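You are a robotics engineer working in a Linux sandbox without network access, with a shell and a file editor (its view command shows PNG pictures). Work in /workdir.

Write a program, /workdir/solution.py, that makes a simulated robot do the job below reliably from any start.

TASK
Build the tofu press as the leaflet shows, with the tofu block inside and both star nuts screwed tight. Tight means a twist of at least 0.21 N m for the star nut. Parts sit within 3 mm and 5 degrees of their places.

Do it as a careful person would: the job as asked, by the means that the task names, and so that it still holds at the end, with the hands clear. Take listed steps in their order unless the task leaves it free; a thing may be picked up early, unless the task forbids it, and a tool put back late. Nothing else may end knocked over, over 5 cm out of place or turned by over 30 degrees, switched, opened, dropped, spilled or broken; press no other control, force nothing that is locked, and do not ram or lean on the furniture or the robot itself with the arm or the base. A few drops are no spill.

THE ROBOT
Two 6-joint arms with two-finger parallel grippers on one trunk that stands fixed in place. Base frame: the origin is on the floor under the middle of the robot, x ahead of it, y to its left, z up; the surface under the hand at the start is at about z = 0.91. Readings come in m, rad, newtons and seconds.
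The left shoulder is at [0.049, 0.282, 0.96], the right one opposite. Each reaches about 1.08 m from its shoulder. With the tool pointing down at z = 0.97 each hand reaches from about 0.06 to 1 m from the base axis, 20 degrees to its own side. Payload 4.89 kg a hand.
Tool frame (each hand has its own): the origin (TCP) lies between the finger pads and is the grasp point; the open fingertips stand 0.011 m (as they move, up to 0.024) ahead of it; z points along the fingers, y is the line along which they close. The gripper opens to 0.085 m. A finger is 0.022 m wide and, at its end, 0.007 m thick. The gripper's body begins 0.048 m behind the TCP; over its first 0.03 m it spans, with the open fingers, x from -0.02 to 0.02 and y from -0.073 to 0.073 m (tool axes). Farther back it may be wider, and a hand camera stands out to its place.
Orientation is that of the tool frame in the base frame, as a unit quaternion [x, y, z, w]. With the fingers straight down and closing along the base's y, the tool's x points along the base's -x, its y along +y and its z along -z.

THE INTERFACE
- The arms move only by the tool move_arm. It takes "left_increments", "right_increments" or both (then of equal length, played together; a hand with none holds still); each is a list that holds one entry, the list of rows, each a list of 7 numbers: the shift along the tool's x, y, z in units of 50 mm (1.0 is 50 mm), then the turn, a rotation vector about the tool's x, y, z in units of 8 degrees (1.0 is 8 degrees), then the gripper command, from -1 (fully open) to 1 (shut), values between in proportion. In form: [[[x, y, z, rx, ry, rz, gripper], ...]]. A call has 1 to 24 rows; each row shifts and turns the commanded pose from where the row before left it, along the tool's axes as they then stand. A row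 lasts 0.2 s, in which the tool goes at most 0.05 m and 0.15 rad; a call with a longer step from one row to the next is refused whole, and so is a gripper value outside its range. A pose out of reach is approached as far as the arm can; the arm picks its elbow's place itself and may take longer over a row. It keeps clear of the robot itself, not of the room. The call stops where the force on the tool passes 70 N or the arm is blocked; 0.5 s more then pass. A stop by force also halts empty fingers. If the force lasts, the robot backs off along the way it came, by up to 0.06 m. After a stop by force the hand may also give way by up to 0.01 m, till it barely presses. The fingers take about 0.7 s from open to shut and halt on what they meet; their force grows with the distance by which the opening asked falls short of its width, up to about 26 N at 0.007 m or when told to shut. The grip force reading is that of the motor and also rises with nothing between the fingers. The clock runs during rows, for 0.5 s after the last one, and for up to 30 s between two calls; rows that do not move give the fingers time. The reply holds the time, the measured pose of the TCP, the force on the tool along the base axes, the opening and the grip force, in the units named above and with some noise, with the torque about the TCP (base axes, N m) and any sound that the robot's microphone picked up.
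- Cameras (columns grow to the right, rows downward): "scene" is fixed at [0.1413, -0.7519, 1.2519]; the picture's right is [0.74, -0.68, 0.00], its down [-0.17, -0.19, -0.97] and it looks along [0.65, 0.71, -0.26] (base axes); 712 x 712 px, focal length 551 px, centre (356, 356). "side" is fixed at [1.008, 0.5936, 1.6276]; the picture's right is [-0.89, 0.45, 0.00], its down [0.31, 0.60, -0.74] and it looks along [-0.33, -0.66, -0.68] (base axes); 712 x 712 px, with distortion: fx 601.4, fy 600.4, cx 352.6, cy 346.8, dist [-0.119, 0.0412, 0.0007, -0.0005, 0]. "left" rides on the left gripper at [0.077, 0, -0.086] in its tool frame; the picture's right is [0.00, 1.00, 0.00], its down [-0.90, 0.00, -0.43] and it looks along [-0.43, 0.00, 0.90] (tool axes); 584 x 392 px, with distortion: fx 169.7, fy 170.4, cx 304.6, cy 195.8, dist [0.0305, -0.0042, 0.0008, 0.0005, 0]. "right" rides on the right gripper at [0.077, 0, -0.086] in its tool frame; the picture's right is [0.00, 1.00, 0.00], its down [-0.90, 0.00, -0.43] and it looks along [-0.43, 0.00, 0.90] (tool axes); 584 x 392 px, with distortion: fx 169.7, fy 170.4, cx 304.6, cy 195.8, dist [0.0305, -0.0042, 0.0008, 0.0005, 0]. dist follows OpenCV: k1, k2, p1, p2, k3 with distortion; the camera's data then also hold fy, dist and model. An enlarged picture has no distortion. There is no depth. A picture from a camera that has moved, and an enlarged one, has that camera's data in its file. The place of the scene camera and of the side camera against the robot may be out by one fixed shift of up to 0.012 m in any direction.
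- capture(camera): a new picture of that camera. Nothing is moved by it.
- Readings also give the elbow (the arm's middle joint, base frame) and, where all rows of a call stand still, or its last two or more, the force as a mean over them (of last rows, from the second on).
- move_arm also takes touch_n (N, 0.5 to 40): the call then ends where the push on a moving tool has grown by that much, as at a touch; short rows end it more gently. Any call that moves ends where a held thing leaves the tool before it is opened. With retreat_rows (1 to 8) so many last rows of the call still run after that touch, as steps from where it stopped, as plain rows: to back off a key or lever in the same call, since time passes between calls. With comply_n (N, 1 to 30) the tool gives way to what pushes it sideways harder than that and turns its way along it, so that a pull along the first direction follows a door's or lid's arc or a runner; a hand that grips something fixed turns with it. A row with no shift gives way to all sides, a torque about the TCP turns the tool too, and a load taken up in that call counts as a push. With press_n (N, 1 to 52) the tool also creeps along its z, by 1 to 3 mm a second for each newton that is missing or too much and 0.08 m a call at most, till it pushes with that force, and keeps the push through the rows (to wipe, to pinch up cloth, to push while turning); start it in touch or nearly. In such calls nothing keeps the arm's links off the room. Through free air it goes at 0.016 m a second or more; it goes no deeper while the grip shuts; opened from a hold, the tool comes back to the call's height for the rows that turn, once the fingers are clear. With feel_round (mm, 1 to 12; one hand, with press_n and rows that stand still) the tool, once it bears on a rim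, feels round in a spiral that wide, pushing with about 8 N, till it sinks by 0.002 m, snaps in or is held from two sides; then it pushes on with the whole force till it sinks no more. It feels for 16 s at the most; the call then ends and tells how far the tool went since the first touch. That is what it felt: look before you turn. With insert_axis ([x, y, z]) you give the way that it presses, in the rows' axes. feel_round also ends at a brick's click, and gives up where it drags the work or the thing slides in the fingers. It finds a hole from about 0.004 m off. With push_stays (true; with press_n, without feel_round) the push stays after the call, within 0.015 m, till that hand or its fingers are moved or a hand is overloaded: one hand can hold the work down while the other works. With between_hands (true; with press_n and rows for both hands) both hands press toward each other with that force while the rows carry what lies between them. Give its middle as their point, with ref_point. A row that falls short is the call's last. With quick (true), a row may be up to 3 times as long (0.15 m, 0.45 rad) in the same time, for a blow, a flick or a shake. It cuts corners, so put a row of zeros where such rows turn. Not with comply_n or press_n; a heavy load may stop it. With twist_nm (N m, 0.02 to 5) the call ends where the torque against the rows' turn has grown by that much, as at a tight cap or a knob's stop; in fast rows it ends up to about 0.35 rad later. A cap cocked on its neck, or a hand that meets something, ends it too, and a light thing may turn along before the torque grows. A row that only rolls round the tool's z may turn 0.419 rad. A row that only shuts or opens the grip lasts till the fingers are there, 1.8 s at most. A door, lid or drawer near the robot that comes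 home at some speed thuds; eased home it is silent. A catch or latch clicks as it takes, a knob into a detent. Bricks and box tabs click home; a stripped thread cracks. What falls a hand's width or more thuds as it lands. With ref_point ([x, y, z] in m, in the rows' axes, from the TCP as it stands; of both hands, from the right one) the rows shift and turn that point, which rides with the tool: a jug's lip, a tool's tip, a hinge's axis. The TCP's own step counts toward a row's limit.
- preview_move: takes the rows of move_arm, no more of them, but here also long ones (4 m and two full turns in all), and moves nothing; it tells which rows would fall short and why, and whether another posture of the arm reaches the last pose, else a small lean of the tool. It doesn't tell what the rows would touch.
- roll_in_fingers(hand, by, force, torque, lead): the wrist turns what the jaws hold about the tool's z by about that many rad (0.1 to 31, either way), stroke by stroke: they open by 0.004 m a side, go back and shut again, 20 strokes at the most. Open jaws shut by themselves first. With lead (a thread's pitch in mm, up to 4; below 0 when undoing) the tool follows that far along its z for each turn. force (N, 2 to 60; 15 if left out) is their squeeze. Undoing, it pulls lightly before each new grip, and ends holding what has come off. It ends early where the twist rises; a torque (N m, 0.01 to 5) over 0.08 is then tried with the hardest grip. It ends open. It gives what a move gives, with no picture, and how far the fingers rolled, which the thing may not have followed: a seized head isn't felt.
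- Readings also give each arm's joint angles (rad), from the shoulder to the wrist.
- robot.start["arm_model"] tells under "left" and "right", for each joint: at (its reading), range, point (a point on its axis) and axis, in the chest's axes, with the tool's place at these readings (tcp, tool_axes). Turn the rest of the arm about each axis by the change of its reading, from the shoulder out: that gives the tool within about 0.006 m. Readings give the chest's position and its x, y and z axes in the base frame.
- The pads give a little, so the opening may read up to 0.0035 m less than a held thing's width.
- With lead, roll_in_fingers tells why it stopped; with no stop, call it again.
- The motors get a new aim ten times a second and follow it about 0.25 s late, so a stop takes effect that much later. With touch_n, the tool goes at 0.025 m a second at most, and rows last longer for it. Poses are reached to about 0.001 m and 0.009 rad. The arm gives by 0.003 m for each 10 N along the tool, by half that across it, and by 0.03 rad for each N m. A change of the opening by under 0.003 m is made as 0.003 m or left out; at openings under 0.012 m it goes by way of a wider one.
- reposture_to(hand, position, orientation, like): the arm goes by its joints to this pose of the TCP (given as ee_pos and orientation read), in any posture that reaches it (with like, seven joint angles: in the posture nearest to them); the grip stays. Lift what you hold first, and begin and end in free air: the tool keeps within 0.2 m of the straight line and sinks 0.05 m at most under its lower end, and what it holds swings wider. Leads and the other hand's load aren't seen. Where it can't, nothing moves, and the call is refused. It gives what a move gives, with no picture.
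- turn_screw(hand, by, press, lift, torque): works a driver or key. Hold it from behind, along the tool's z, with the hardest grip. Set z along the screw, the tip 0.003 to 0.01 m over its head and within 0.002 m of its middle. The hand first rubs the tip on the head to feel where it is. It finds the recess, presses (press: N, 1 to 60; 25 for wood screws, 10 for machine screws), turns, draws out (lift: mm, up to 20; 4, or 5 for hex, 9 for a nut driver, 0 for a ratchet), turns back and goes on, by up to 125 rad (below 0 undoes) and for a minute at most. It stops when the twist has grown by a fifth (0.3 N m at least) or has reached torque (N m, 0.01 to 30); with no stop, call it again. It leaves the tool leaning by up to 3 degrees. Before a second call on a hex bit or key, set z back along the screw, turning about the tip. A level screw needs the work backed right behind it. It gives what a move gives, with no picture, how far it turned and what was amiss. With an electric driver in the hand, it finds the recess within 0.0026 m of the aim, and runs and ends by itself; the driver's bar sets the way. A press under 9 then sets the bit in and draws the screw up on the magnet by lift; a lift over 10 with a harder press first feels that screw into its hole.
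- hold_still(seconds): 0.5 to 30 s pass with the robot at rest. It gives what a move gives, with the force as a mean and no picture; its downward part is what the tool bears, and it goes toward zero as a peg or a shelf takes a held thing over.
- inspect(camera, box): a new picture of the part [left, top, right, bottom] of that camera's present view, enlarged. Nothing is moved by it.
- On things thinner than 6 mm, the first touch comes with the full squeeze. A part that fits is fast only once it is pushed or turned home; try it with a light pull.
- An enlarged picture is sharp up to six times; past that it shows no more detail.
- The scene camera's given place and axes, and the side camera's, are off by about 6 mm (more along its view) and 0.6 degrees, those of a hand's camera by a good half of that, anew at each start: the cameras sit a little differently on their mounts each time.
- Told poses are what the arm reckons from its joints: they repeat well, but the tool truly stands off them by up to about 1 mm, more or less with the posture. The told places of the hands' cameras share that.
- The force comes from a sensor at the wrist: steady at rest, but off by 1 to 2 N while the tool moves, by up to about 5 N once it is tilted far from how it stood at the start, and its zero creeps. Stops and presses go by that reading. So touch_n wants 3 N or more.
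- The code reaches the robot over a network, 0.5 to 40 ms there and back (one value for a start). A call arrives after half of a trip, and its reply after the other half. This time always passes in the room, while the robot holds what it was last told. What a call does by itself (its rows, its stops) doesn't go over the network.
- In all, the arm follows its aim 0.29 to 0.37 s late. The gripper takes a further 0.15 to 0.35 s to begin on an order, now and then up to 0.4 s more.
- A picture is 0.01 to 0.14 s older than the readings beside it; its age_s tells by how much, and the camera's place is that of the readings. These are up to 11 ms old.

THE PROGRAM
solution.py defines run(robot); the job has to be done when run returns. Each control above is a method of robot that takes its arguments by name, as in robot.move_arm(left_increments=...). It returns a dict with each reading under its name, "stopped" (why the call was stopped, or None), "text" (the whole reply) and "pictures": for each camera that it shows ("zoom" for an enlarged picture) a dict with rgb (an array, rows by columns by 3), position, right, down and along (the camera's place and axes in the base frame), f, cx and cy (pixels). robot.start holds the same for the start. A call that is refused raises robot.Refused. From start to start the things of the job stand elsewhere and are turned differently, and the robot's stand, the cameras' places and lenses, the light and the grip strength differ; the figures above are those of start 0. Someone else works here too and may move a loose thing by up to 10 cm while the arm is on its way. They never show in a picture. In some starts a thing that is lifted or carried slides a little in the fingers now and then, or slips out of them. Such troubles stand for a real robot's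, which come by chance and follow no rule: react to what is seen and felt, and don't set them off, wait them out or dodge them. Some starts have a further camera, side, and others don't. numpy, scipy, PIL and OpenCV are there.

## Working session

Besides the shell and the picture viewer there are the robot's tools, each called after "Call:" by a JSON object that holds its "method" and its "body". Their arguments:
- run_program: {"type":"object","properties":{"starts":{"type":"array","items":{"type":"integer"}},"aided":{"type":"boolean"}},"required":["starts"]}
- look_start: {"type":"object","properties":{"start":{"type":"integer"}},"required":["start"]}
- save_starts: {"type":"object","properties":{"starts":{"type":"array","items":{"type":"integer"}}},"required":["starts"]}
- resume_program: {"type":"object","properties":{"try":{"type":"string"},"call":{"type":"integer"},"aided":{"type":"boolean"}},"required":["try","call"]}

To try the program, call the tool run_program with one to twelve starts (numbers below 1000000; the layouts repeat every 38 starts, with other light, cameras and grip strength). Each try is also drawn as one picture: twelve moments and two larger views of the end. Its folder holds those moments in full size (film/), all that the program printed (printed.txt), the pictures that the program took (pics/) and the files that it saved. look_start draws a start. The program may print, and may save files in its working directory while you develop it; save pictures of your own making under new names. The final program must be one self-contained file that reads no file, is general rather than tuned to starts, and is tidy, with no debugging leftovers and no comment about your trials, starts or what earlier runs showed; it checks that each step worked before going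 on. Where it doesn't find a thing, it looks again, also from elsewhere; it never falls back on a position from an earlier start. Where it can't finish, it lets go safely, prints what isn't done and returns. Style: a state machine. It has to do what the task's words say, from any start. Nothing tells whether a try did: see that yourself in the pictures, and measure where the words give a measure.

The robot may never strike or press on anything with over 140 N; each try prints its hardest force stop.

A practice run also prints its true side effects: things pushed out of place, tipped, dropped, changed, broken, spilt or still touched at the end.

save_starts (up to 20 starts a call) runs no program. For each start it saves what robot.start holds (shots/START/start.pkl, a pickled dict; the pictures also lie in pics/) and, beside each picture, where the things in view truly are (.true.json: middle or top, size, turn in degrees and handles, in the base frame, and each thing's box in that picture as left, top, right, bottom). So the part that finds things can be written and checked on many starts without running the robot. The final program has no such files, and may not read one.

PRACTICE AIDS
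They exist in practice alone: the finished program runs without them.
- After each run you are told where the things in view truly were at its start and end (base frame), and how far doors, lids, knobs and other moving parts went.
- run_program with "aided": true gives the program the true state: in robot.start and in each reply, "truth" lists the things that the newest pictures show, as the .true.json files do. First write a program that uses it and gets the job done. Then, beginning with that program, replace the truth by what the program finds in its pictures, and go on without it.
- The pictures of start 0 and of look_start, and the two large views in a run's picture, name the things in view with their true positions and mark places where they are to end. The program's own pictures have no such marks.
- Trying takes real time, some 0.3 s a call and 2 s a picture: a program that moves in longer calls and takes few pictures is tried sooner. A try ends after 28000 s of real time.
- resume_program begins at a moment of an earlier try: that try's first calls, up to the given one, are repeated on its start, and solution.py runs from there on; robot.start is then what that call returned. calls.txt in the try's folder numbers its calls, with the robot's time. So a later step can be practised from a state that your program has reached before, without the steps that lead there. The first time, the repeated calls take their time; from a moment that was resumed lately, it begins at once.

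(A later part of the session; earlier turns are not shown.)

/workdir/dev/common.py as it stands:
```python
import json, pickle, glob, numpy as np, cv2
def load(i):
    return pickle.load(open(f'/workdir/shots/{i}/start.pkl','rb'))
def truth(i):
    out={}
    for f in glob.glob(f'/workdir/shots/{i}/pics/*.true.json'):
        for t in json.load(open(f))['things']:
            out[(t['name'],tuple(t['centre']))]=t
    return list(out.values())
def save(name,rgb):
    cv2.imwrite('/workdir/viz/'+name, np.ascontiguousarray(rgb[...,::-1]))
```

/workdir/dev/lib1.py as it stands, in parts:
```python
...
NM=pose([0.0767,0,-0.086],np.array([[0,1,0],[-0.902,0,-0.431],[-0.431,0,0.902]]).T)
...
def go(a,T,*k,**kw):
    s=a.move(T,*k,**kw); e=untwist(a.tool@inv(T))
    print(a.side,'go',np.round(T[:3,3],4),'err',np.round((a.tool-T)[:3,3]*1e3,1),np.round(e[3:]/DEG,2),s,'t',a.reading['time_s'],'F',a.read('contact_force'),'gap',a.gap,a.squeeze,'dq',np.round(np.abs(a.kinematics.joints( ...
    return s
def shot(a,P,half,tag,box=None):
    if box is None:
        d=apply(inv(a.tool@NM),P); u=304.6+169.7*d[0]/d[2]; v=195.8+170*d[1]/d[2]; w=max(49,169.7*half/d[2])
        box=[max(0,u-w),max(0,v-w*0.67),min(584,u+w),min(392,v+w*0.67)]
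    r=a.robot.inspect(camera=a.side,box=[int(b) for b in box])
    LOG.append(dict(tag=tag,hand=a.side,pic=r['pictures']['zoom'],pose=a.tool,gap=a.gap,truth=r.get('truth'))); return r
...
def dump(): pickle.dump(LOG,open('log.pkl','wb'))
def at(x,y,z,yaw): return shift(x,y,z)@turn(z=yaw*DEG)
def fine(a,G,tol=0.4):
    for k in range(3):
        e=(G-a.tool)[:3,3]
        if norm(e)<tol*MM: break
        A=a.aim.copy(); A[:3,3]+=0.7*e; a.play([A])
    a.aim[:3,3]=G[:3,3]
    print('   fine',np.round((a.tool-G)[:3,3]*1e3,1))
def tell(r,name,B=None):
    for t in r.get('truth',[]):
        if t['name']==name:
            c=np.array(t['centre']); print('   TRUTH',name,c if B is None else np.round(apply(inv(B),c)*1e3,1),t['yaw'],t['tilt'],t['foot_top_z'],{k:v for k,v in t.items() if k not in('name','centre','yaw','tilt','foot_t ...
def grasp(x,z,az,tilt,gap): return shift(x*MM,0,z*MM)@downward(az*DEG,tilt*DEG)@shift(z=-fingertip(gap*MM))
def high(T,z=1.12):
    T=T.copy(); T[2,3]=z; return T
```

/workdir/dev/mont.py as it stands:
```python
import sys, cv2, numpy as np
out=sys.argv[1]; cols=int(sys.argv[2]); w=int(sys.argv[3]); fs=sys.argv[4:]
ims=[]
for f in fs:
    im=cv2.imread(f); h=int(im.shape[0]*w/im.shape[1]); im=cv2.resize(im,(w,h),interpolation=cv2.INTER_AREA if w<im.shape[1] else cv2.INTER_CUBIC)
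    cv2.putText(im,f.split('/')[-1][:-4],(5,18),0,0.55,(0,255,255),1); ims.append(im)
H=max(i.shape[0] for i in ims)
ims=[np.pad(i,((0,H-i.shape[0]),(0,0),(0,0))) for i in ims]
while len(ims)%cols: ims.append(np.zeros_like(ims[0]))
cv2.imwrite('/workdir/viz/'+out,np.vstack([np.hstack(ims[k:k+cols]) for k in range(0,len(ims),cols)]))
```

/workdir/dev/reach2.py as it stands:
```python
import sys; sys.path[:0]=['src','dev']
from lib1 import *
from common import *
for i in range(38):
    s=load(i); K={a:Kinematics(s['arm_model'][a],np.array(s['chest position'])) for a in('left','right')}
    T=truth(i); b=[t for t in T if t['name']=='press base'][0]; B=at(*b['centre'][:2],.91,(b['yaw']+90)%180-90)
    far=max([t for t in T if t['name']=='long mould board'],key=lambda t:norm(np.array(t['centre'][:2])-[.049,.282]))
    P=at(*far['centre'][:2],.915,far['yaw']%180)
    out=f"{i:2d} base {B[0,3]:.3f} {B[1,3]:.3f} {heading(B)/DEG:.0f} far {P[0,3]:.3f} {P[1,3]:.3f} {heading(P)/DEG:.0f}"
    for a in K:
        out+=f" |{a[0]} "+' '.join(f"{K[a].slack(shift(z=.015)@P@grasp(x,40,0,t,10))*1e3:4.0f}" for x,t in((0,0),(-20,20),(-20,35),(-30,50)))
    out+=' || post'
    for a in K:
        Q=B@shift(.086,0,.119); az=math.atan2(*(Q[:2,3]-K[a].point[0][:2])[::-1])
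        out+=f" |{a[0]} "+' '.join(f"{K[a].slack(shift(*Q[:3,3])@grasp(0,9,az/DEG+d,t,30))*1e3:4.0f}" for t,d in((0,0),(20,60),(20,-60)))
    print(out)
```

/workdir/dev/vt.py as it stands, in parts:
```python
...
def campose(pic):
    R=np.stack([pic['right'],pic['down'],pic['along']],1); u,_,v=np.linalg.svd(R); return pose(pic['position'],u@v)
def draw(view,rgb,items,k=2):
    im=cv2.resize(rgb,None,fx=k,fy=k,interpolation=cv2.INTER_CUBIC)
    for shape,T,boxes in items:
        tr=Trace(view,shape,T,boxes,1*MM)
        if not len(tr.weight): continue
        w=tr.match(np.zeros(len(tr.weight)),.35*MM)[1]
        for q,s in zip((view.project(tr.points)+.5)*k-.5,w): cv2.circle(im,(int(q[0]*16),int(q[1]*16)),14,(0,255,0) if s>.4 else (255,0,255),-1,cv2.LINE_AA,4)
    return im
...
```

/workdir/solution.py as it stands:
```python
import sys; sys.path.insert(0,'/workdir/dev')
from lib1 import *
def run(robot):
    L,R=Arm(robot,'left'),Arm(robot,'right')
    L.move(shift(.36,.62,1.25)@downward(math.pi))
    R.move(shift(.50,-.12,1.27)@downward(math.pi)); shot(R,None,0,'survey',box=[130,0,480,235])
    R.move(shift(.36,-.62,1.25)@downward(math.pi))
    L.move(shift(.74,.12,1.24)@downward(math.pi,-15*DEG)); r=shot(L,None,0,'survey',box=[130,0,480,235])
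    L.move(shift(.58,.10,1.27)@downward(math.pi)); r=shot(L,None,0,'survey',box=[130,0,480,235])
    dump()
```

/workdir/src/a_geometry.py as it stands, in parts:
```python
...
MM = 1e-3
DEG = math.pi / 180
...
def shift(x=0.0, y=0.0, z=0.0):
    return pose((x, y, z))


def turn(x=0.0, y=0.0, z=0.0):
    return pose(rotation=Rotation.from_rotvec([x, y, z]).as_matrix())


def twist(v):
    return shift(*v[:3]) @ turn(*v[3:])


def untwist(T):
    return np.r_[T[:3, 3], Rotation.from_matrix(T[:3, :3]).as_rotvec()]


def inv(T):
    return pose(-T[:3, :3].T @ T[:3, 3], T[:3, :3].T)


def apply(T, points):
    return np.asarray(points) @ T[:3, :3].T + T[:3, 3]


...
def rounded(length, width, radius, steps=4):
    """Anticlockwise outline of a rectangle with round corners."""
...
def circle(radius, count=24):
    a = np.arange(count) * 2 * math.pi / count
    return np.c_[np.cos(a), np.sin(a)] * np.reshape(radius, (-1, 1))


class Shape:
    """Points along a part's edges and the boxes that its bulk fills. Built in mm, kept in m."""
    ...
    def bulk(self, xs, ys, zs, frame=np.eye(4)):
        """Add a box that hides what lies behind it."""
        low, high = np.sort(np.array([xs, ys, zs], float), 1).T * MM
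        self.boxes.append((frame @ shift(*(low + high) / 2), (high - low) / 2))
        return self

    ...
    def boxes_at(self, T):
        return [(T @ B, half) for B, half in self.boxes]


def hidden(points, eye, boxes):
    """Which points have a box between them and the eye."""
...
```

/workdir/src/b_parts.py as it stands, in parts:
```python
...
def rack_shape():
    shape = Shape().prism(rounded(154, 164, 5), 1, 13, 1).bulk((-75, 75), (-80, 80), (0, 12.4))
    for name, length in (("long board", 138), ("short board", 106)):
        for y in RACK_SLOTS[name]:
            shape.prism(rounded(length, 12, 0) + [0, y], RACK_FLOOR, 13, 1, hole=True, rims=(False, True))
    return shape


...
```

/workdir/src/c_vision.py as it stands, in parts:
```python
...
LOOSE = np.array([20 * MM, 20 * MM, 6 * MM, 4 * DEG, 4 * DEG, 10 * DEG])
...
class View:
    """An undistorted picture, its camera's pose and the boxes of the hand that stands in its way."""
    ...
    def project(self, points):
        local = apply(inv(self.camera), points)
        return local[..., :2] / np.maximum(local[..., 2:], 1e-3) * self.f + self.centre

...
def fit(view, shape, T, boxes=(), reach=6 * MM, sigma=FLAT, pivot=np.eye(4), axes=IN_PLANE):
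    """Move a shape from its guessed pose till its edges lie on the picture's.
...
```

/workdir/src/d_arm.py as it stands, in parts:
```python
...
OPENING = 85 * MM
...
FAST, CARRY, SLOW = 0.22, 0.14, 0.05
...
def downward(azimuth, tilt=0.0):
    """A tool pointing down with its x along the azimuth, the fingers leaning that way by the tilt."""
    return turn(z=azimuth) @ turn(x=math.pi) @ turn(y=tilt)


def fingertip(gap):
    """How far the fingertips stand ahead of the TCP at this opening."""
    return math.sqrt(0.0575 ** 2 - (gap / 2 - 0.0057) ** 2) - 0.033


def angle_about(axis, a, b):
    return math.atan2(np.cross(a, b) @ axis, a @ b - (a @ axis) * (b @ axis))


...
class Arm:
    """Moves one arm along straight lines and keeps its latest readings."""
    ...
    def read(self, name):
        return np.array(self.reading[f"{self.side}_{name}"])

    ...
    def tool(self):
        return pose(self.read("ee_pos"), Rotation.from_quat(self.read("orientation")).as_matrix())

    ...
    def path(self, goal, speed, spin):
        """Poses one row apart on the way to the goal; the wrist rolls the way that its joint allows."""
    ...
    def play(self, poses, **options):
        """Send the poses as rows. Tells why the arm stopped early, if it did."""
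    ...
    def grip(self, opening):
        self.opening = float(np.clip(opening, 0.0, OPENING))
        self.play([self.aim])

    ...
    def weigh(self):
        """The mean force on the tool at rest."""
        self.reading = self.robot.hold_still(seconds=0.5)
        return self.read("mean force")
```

View /workdir/start0/pics/000_scene.png

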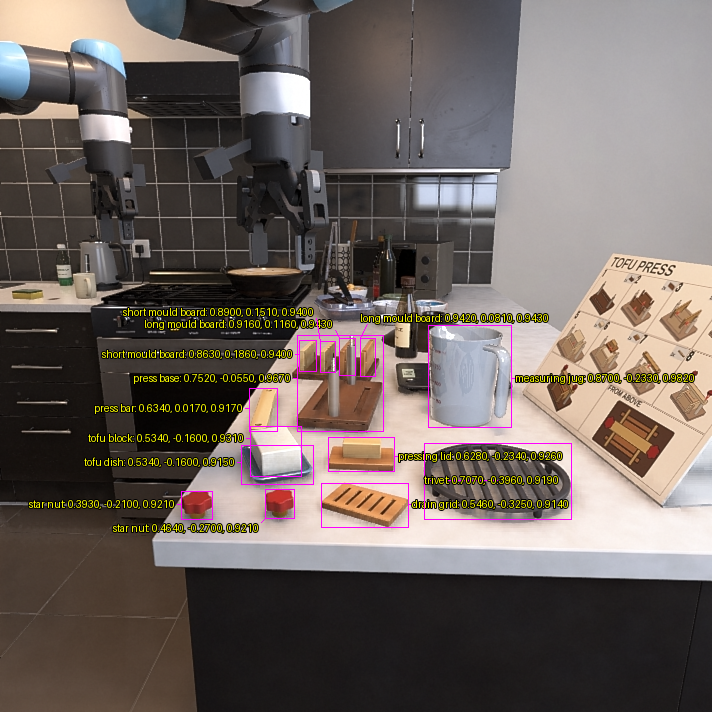

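View /workdir/start0/pics/000_side.png

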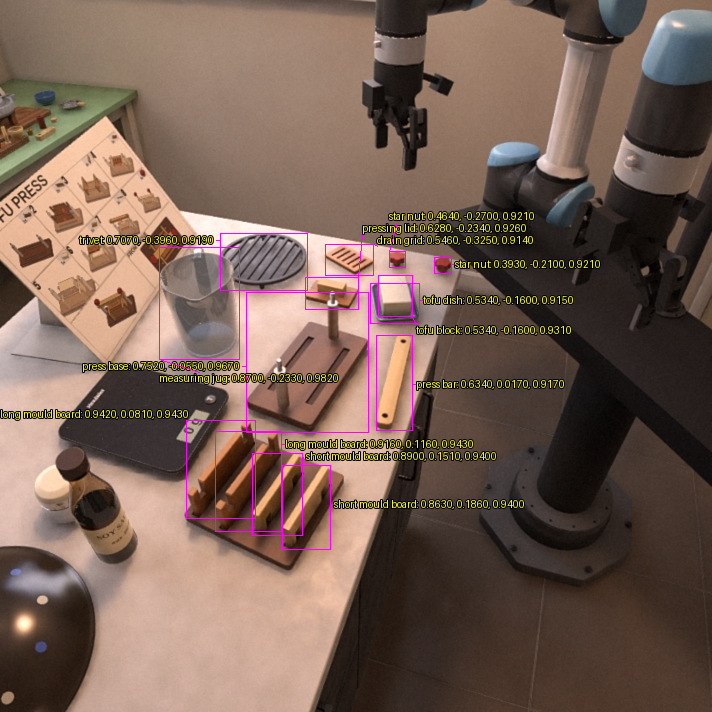

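```bash
cd /workdir && python3 dev/mont.py m.png 3 584 runs/009_start33/pics/{006,019,023,029,048,055,080,089,114,123,129,147}_zoom.png && python3 dev/reach2.py && cat runs/009_start33/solution.py
```

```text
 0 base 0.752 -0.055 38 far 0.942 0.081 37 |l  -63   -2   31   59 |r -130  -14   48  105 || post |l  -16   35   33 |r  -14   35   37
 1 base 0.690 0.046 40 far 0.865 0.176 27 |l   36  120  166  204 |r -118   -3   59  113 || post |l   78  130  126 |r  -16   32   35
 2 base 0.720 0.055 42 far 0.886 0.200 32 |l   23  102  146  182 |r -148  -32   30   85 || post |l   60  111  108 |r  -43    5    8
 3 base 0.757 -0.072 41 far 0.953 0.090 46 |l  -70  -24    2   23 |r -143  -32   29   83 || post |l  -24   28   25 |r  -10   39   41
 4 base 0.789 0.041 35 far 0.962 0.210 44 |l  -45   17   52   80 |r -213  -99  -38   17 || post |l  -12   39   36 |r  -90  -41  -39
 5 base 0.746 0.095 33 far 0.951 0.221 35 |l  -32   46   88  123 |r -210  -95  -33   22 || post |l   40   92   89 |r  -85  -37  -34
 6 base 0.723 0.045 46 far 0.886 0.209 30 |l   25  109  154  192 |r -153  -38   24   78 || post |l   59  110  107 |r  -39    9   12
 7 base 0.707 0.060 44 far 0.933 0.229 62 |l  -14   17   34   48 |r -201  -97  -40   11 || post |l   75  126  123 |r  -36   12   15
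 8 base 0.797 0.036 46 far 0.999 0.220 51 |l  -78  -25    3   27 |r -248 -138  -78  -26 || post |l   -7   44   42 |r  -91  -43  -41
 9 base 0.625 0.039 46 far 0.785 0.198 49 |l  114  161  187  209 |r  -70   45  109  166 || post |l  136  188  183 |r   35   84   87
10 base 0.737 0.009 47 far 0.929 0.148 24 |l  -30   57  104  143 |r -153  -38   23   77 || post |l   35   86   83 |r  -31   18   21
11 base 0.665 0.074 38 far 0.857 0.252 66 |l   61   85   98  108 |r -157  -53    4   56 || post |l  107  159  155 |r  -14   34   37
12 base 0.716 0.088 44 far 0.897 0.256 42 |l   25   94  133  164 |r -189  -74  -12   44 || post |l   76  128  124 |r  -59  -10   -8
13 base 0.713 0.085 44 far 0.936 0.227 32 |l  -17   66  111  148 |r -202  -87  -26   29 || post |l   78  130  126 |r  -55   -6   -4
14 base 0.772 -0.039 53 far 0.991 0.163 64 |l  -83  -62  -51  -42 |r -211 -113  -60  -12 || post |l   -5   46   43 |r  -32   17   19
15 base 0.777 -0.095 42 far 0.940 0.049 32 |l  -73   -6   30   59 |r -113    3   66  123 || post |l  -49    2   -1 |r  -16   33   35
16 base 0.668 -0.013 46 far 0.845 0.159 35 |l   49  118  157  188 |r  -92   24   88  144 || post |l   80  132  128 |r   33   81   85
17 base 0.725 -0.089 52 far 0.923 0.041 46 |l  -61  -21    1   19 |r  -95   16   77  132 || post |l    8   60   57 |r   28   76   80
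18 base 0.767 0.056 48 far 0.980 0.229 71 |l  -58  -44  -37  -32 |r -238 -145  -93  -47 || post |l   28   79   76 |r  -78  -29  -27
19 base 0.745 0.145 34 far 0.928 0.280 36 |l   -0   82  126  163 |r -227 -112  -51    4 || post |l   57  108  105 |r -113  -64  -62
20 base 0.759 -0.047 48 far 0.957 0.089 34 |l  -74   -6   30   61 |r -146  -31   32   88 || post |l   -5   46   44 |r  -20   28   31
21 base 0.808 0.113 47 far 0.955 0.253 45 |l  -30   35   71  101 |r -232 -118  -57   -2 || post |l    8   60   57 |r -141  -92  -90
22 base 0.641 0.021 41 far 0.823 0.167 53 |l   71  108  128  145 |r  -80   32   94  150 || post |l  109  161  157 |r   33   82   85
23 base 0.668 0.086 39 far 0.828 0.221 40 |l   81  149  186  217 |r -116    0   63  120 || post |l  110  162  157 |r  -23   25   28
24 base 0.738 0.036 45 far 0.944 0.127 48 |l  -50   -4   21   43 |r -154  -43   18   72 || post |l   41   93   90 |r  -46    3    5
25 base 0.647 0.053 39 far 0.819 0.202 50 |l   84  131  157  179 |r  -98   16   79  136 || post |l  114  167  162 |r   11   59   62
26 base 0.740 0.013 42 far 0.930 0.164 30 |l  -27   53   97  133 |r -162  -46   15   71 || post |l   27   79   76 |r  -36   12   15
27 base 0.673 0.019 41 far 0.872 0.180 50 |l   31   76  102  123 |r -125  -12   49  105 || post |l   83  135  131 |r   11   60   63
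28 base 0.752 0.156 39 far 0.948 0.316 43 |l  -14   61  102  135 |r -264 -149  -88  -34 || post |l   59  111  107 |r -125  -76  -74
29 base 0.722 0.091 46 far 0.965 0.218 39 |l  -46   25   64   97 |r -220 -105  -43   12 || post |l   74  126  123 |r  -65  -16  -14
30 base 0.705 -0.107 50 far 0.932 0.075 60 |l  -56  -40  -31  -25 |r -119  -19   37   87 || post |l   12   64   61 |r   51   99  102
31 base 0.636 -0.051 46 far 0.828 0.109 33 |l   48  114  151  181 |r  -51   66  130  187 || post |l   87  139  135 |r   76  124  128
32 base 0.713 0.048 45 far 0.889 0.189 42 |l   18   80  114  142 |r -144  -28   34   90 || post |l   67  118  115 |r  -34   15   17
33 base 0.608 -0.014 46 far 0.787 0.103 47 |l   81  119  141  159 |r  -16   99  163  222 || post |l  126  178  173 |r   77  125  129
34 base 0.701 -0.093 47 far 0.912 0.043 42 |l  -50   -4   22   44 |r  -87   26   89  145 || post |l   18   70   66 |r   46   94   98
35 base 0.745 0.088 49 far 0.950 0.225 43 |l  -31   35   71  101 |r -212  -97  -36   19 || post |l   58  110  106 |r  -79  -30  -28
36 base 0.769 0.062 46 far 0.945 0.190 45 |l  -34   25   57   83 |r -188  -74  -13   42 || post |l   26   77   74 |r  -83  -35  -32
37 base 0.748 -0.075 48 far 0.965 0.135 67 |l  -67  -56  -51  -48 |r -176  -82  -29   17 || post |l   -9   43   40 |r    1   50   53
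import sys; sys.path.insert(0,'/workdir/dev')
from lib1 import *
B=at(.6082,-.0138,.91,45.82)
def carry(robot,a,name,P,G,Q,width,opening,shut,hover,touch=8,half=0.08,fixedshot=True):
    print('=====',name)
    go(a,high(P@G)); a.grip(opening*MM)
    go(a,shift(z=.04)@P@G); shot(a,P[:3,3]+[0,0,.03],half,name+' pre'); 
    go(a,P@G,SLOW); fine(a,P@G); f0=a.weigh()
    a.grip(shut*MM); print('grip',a.gap,a.squeeze,a.weigh()-f0)
    go(a,shift(z=.02)@P@G,SLOW); print('weight',a.weigh()-f0,a.gap,a.squeeze)
    go(a,high(P@G),CARRY); shot(a,apply(a.tool@inv(G),[0,0,.02]),half,name+' held')
    go(a,high(Q@G),CARRY)
    H=shift(z=hover*MM)@Q@G
    go(a,H,CARRY); fine(a,H); r=shot(a,apply(a.tool@inv(G),[0,0,.02]),half*1.3,name+' hover'); tell(r,name,B)
    s=go(a,shift(z=-.002)@Q@G,0.02,touch_n=touch); print(a.reading['text'][-300:] if s else '')
    print('depth err',(a.tool-Q@G)[:3,3]*1e3,a.weigh()-f0)
    a.grip((width+8)*MM); print(a.reading['text'].split('\n')[-3:])
    go(a,high(Q@G),CARRY); r=shot(a,B[:3,3]+[0,0,.05],.12,name+' done'); tell(r,name,B); tell(r,'press base')
def run(robot):
    L,R=Arm(robot,'left'),Arm(robot,'right')
    go(R,shift(.36,-.62,1.25)@downward(math.pi))
    for P,y in((at(.7545,.1334,.915,46.5),-.034),(at(.7864,.1032,.915,46.5),.034)):
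        carry(robot,L,'long mould board',P,grasp(0,34,0 if y<0 else 180,20 if y<0 else 0,10),B@shift(0,y,.014),10,26,0,12)
    for P,x in((at(.6908,.1939,.915,46.5),.0504),(at(.7227,.1636,.915,46.5),-.0504)):
        carry(robot,L,'short mould board',P,grasp(-3,35,0,30,10),B@shift(x,0,.020)@turn(z=-math.pi/2),10,26,0,57,half=.07)
    go(L,shift(.36,.62,1.25)@downward(math.pi))
    carry(robot,R,'drain grid',at(.3915,-.2475,.91,-151.32),grasp(0,4,0,0,55),B@shift(0,0,.066)@turn(z=math.pi),55,75,0,10,4)
    dump()
```

View /workdir/viz/m.png

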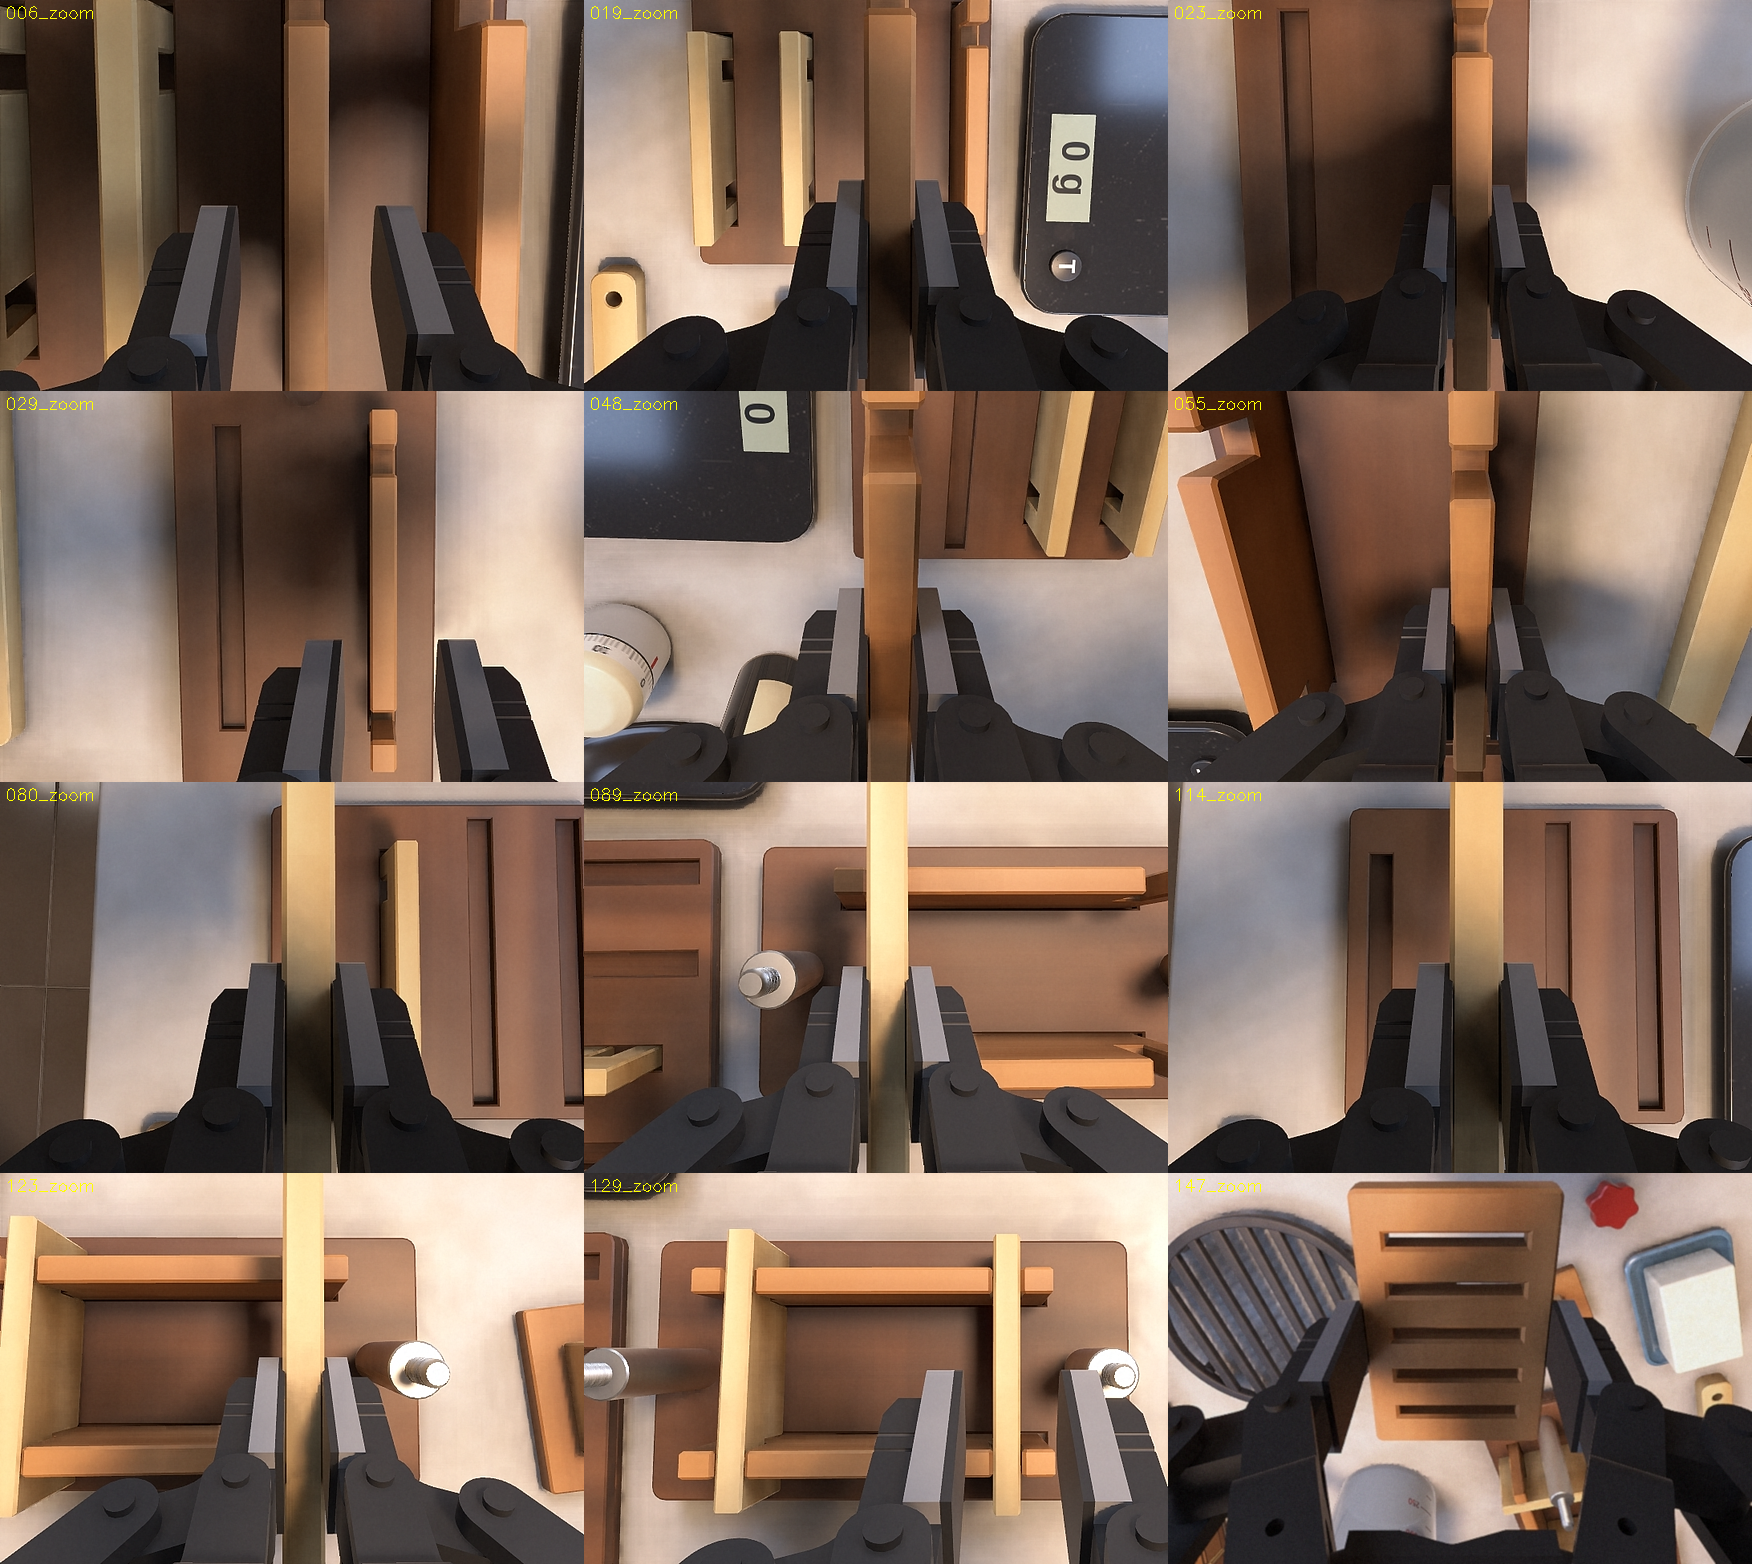

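```bash
cd /workdir && python3 - <<'E'
import re
s=open('src/d_arm.py').read()
s=s.replace('''def angle_about(axis, a, b):''','''def hand_shape(gap):
    """The bulk of the fingers, their links, the palm and the cameras in the tool frame."""
    shape = Shape()
    h, tip = gap / 2 / MM, fingertip(gap) / MM
    heel, knuckle = (h + 7, tip - 44), (h + 25, tip - 50.5)
    elbow = np.array([55, -63]) + gap / OPENING * np.array([7, -24])
    links = [((h + 8, tip - 15), heel, 13.5), ((h + 8, tip - 15), knuckle, 13.5), ((12.7, -77), heel, 19.5),
             (knuckle, elbow, 13.5), (elbow, (30.6, -83), 13.5)]
    for side in (turn(), turn(z=math.pi)):
        shape.bulk((-11, 11), (h, h + 7.5), (tip - 38, tip), side)
        for start, end, depth in links:
            y, z = np.subtract(end, start)
            frame = side @ shift(0, start[0] * MM, start[1] * MM) @ turn(x=math.atan2(z, y))
            shape.bulk((-depth, depth), (-5, math.hypot(y, z) + 5), (-6.5, 6.5), frame)
    shape.bulk((-30, 30), (-42.5, 42.5), (-100, -65)).bulk((-40, 40), (-42.5, 42.5), (-260, -100))
    return shape.bulk((-60, -35), (-22, 22), (-110, -70)).bulk((35, 100), (-22, 22), (-115, -72))


def angle_about(axis, a, b):''')
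open('src/d_arm.py','w').write(s)
E
cat > dev/hb.py <<'E'
import sys; sys.path[:0]=['/workdir/src','/workdir/dev']
from vt import *
from lib1 import *
log=pickle.load(open('runs/009_start33/log.pkl','rb'))
ims=[]
for i,l in enumerate(log):
    print(i,l['tag'],l['gap'],round(l['pic']['f']))
for i in (0,2,9,13,15,17):
    l=log[i]; C=campose(l['pic']); v=View(l['pic'],C); tool=C@inv(NM)
    boxes=hand_shape(l['gap']).boxes_at(tool)[:-1]
    h,w=l['pic']['rgb'].shape[:2]; u,vv=np.meshgrid(np.arange(w),np.arange(h))
    P=apply(C,np.c_[(u.ravel()-v.centre[0])/v.f,(vv.ravel()-v.centre[1])/v.f,np.ones(w*h)]*0.5)
    m=hidden(P,v.eye,boxes).reshape(h,w)
    im=np.clip(255*(l['pic']['rgb']/255.)**.6,0,255).astype(np.uint8).copy()
    cs,_=cv2.findContours(m.astype(np.uint8),cv2.RETR_LIST,cv2.CHAIN_APPROX_NONE); cv2.drawContours(im,cs,-1,(0,255,0),1)
    ims.append(cv2.resize(im,(584,391)))
save('m.png',np.vstack([np.hstack(ims[:3]),np.hstack(ims[3:])]))
E
python3 dev/hb.py
```

```text
0 long mould board pre 0.0263 644
1 long mould board held 0.0101 540
2 long mould board hover 0.0101 418
3 long mould board done 0.0179 656
4 long mould board pre 0.026 631
5 long mould board held 0.0101 535
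6 long mould board hover 0.0101 413
7 long mould board done 0.0179 625
8 short mould board pre 0.026 744
9 short mould board held 0.0101 621
10 short mould board hover 0.0101 480
11 short mould board done 0.0179 671
12 short mould board pre 0.026 744
13 short mould board held 0.0101 621
14 short mould board hover 0.0101 480
15 short mould board done 0.0179 664
16 drain grid pre 0.0753 518
17 drain grid held 0.0549 422
18 drain grid hover 0.0549 328
19 drain grid done 0.0633 620
```

View /workdir/viz/m.png

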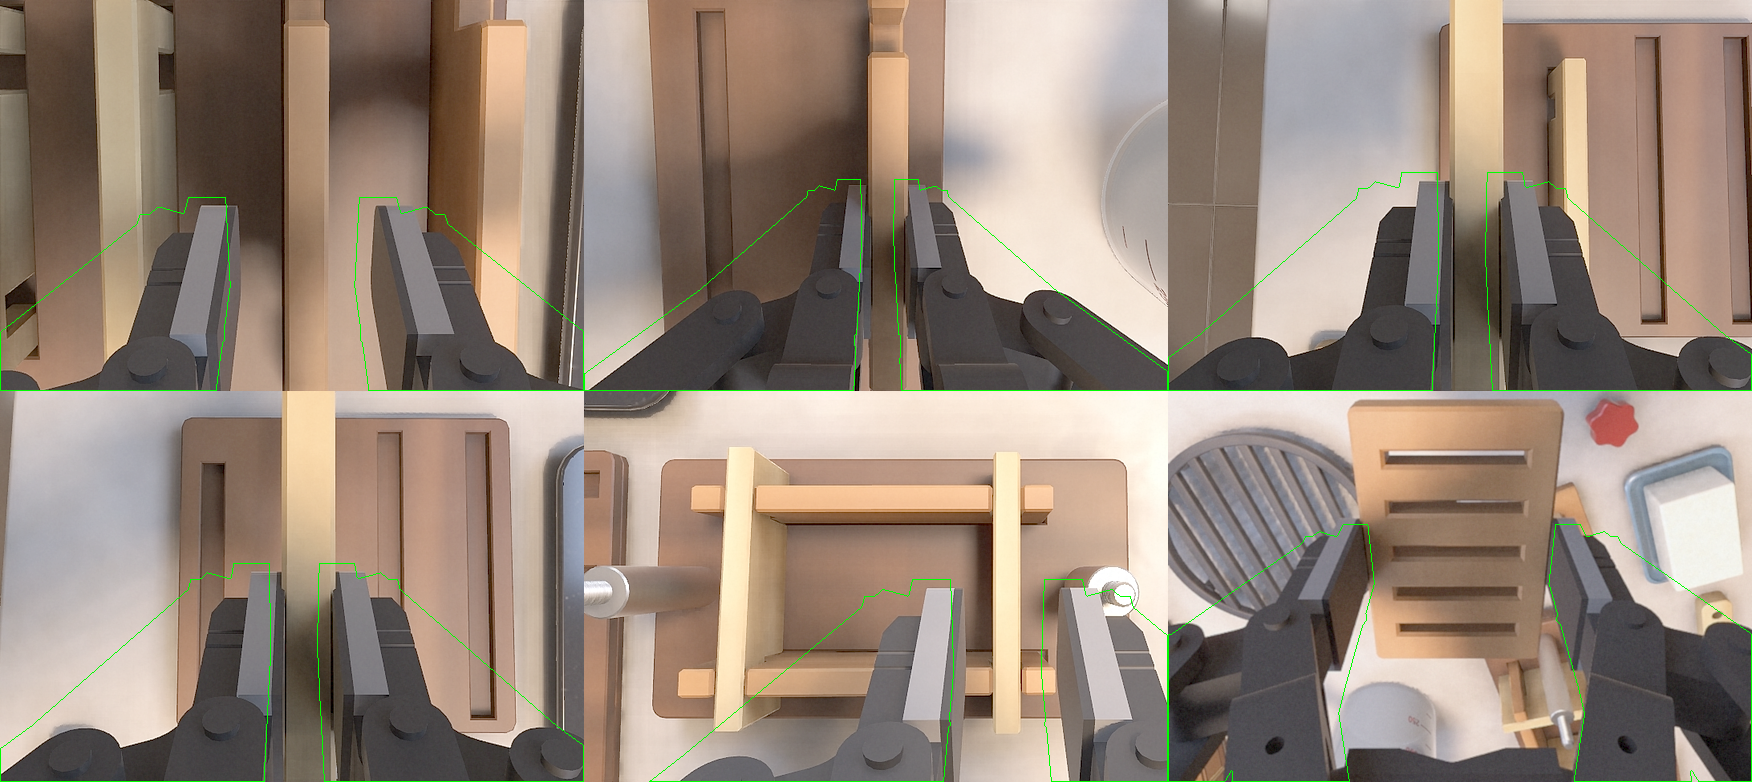

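```bash
cd /workdir && python3 - <<'E'
s=open('src/d_arm.py').read()
s=s.replace("links = [((h + 8, tip - 15), heel, 13.5), ((h + 8, tip - 15), knuckle, 13.5), ((12.7, -77), heel, 19.5),","links = [((h + 8, tip - 15), (h + 14, tip - 46), 13.5), ((12.7, -77), heel, 19.5),")
open('src/d_arm.py','w').write(s)
E
cat > dev/rk.py <<'E'
import sys; sys.path[:0]=['/workdir/src','/workdir/dev']
from vt import *
from lib1 import *
log=pickle.load(open('runs/009_start33/log.pkl','rb'))
l=log[13]; C=campose(l['pic']); tool=C@inv(NM); v=View(l['pic'],C,hand_shape(l['gap']).boxes_at(tool)[:-1])
T=at(.7386,.1485,.91,46.5)@turn(z=math.pi)
held=SHORT.shape.boxes_at(tool@inv(grasp(-3,35,0,30,10)))
f=fit(v,RACK.shape,T,held); print(f.support,untwist(inv(T)@f.pose)*1e3)
f=fit(v,RACK.shape,f.pose,held,reach=2*MM,sigma=LOOSE); print(f.support,untwist(inv(T)@f.pose)*1e3)
k=6; xs=np.arange(-90*k,90*k)/k; g=np.dstack([*np.meshgrid(xs,xs),np.full((len(xs),)*2,13)])*MM
p=v.project(apply(f.pose,g)).astype(np.float32); im=cv2.remap(l['pic']['rgb'],p[...,0],p[...,1],cv2.INTER_CUBIC)
im=np.clip(255*(im/255.)**.7,0,255).astype(np.uint8)
for x in range(-90,90,10):
    for y in range(-90,90,10): cv2.circle(im,((x+90)*k,(y+90)*k),1,(0,255,0),-1)
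a=draw(v,l['pic']['rgb'],[(RACK.shape,f.pose,held)],k=2)
save('m.png',np.hstack([im,np.pad(a,((0,im.shape[0]-a.shape[0]),(0,0),(0,0)))[:,330:1100]]))
E
python3 dev/rk.py
```

```text
0.5577626046570254 [-1.2951  3.7064  0.     -0.      0.      2.2993]
0.6744479826126789 [ -0.4684   3.1187   3.335  -34.5638  19.3216   8.1238]
```

View /workdir/viz/m.png

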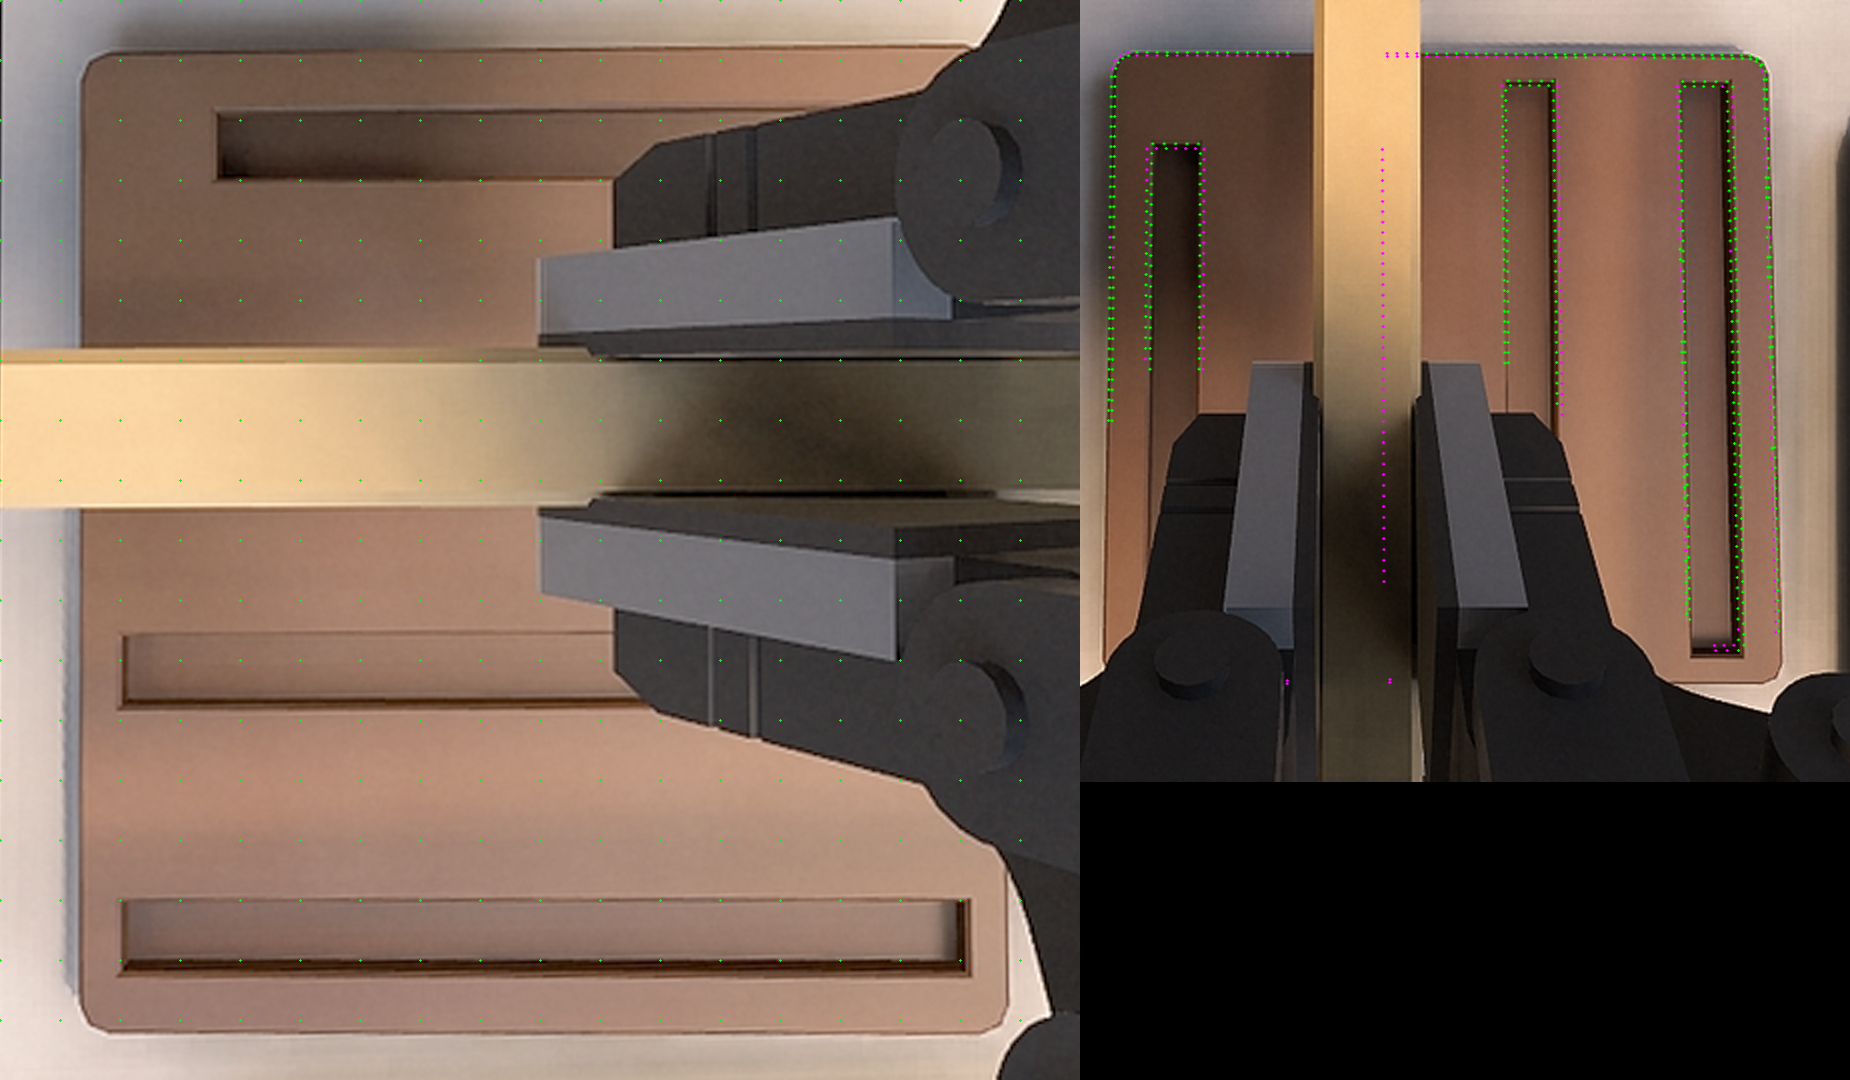

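```bash
cd /workdir && python3 - <<'E'
s=open('src/b_parts.py').read()
s=s.replace('rounded(154, 164, 5)','rounded(154, 164, 6)').replace('(("long board", 138), ("short board", 106))','(("long board", 140), ("short board", 108))').replace('rounded(length, 12, 0)','rounded(length, 11, 0)')
open('src/b_parts.py','w').write(s)
E
python3 - <<'E'
import sys; sys.path[:0]=['/workdir/src','/workdir/dev']
from common import *
for t in truth(14): print(t['name'],t['centre'],t['yaw'],t['size'])
E
cat > solution.py <<'E'
import sys; sys.path.insert(0,'/workdir/dev')
from lib1 import *
def steps(a,name,v,n):
    T0=a.tool; out=[]
    for s in [1]*n+[-1]*(2*n)+[1]*n:
        A=a.aim.copy(); A=shift(*A[:3,3])@twist(np.array(v)*s)@shift(*-A[:3,3])@A; a.play([A])
        out.append(np.r_[(a.tool-T0)[:3,3]*1e3,untwist(a.tool@inv(T0))[3:]/DEG])
    print(name); print(np.round(np.array(out).T,2))
def run(robot):
    L,R=Arm(robot,'left'),Arm(robot,'right')
    go(R,shift(.36,-.62,1.25)@downward(math.pi))
    tr=[t for t in robot.start['truth'] if t['name']=='short mould board']
    t=min(tr,key=lambda t:t['centre'][0]); P=at(*t['centre'][:2],.915,t['yaw']%180)
    G=grasp(0,28,0,20,10)
    go(L,shift(.72,.0,1.10)@downward(45*DEG,25*DEG))
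    steps(L,'x',[.0003,0,0,0,0,0],4)
    steps(L,'y',[0,.0003,0,0,0,0],4)
    steps(L,'z',[0,0,.0003,0,0,0],4)
    steps(L,'yaw',[0,0,0,0,0,.15*DEG],4)
    go(L,high(P@G,1.1)); L.grip(.026); go(L,P@G,SLOW); fine(L,P@G); f0=L.weigh(); L.grip(0)
    r=shot(L,None,0,'rack',box=[0,0,584,392]); tell(r,'short mould board'); tell(r,'long mould board')
    for k in range(3):
        go(L,shift(x=-.008)@L.aim,.02,touch_n=12); print(L.weigh()-f0,L.read('wrist_torque'))
    r=shot(L,None,0,'rack',box=[0,0,584,392]); tell(r,'short mould board'); tell(r,'long mould board')
    for k in range(2):
        go(L,L.aim@inv(G)@turn(z=-8*DEG)@G,.02,.2); print(L.weigh()-f0,L.read('wrist_torque'))
    r=shot(L,None,0,'rack',box=[0,0,584,392]); tell(r,'short mould board'); tell(r,'long mould board')
    L.grip(.026); go(L,high(L.aim,1.15)); r=shot(L,None,0,'rack',box=[0,0,584,392]); tell(r,'short mould board'); tell(r,'long mould board')
    dump()
E
```

```text
press base [0.772, -0.039, 0.967] -127.0 [0.212, 0.116, 0.114]
long mould board [0.952, 0.182, 0.943] -116.0 [0.136, 0.01, 0.056]
short mould board [0.872, 0.221, 0.94] -116.0 [0.104, 0.01, 0.05]
long mould board [0.991, 0.163, 0.943] -116.0 [0.136, 0.01, 0.056]
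short mould board [0.912, 0.201, 0.94] -116.0 [0.104, 0.01, 0.05]
drain grid [0.579, -0.266, 0.914] 1.0 [0.088, 0.055, 0.009]
tofu block [0.569, -0.095, 0.931] -135.0 [0.084, 0.052, 0.033]
pressing lid [0.662, -0.171, 0.926] -30.0 [0.088, 0.055, 0.031]
press bar [0.701, 0.083, 0.917] 47.0 [0.204, 0.026, 0.014]
star nut [0.466, -0.167, 0.921] -106.0 [0.03, 0.034, 0.023]
star nut [0.459, -0.245, 0.921] -23.0 [0.03, 0.034, 0.023]
tofu dish [0.569, -0.095, 0.915] -135.0 [0.112, 0.08, 0.01]
```

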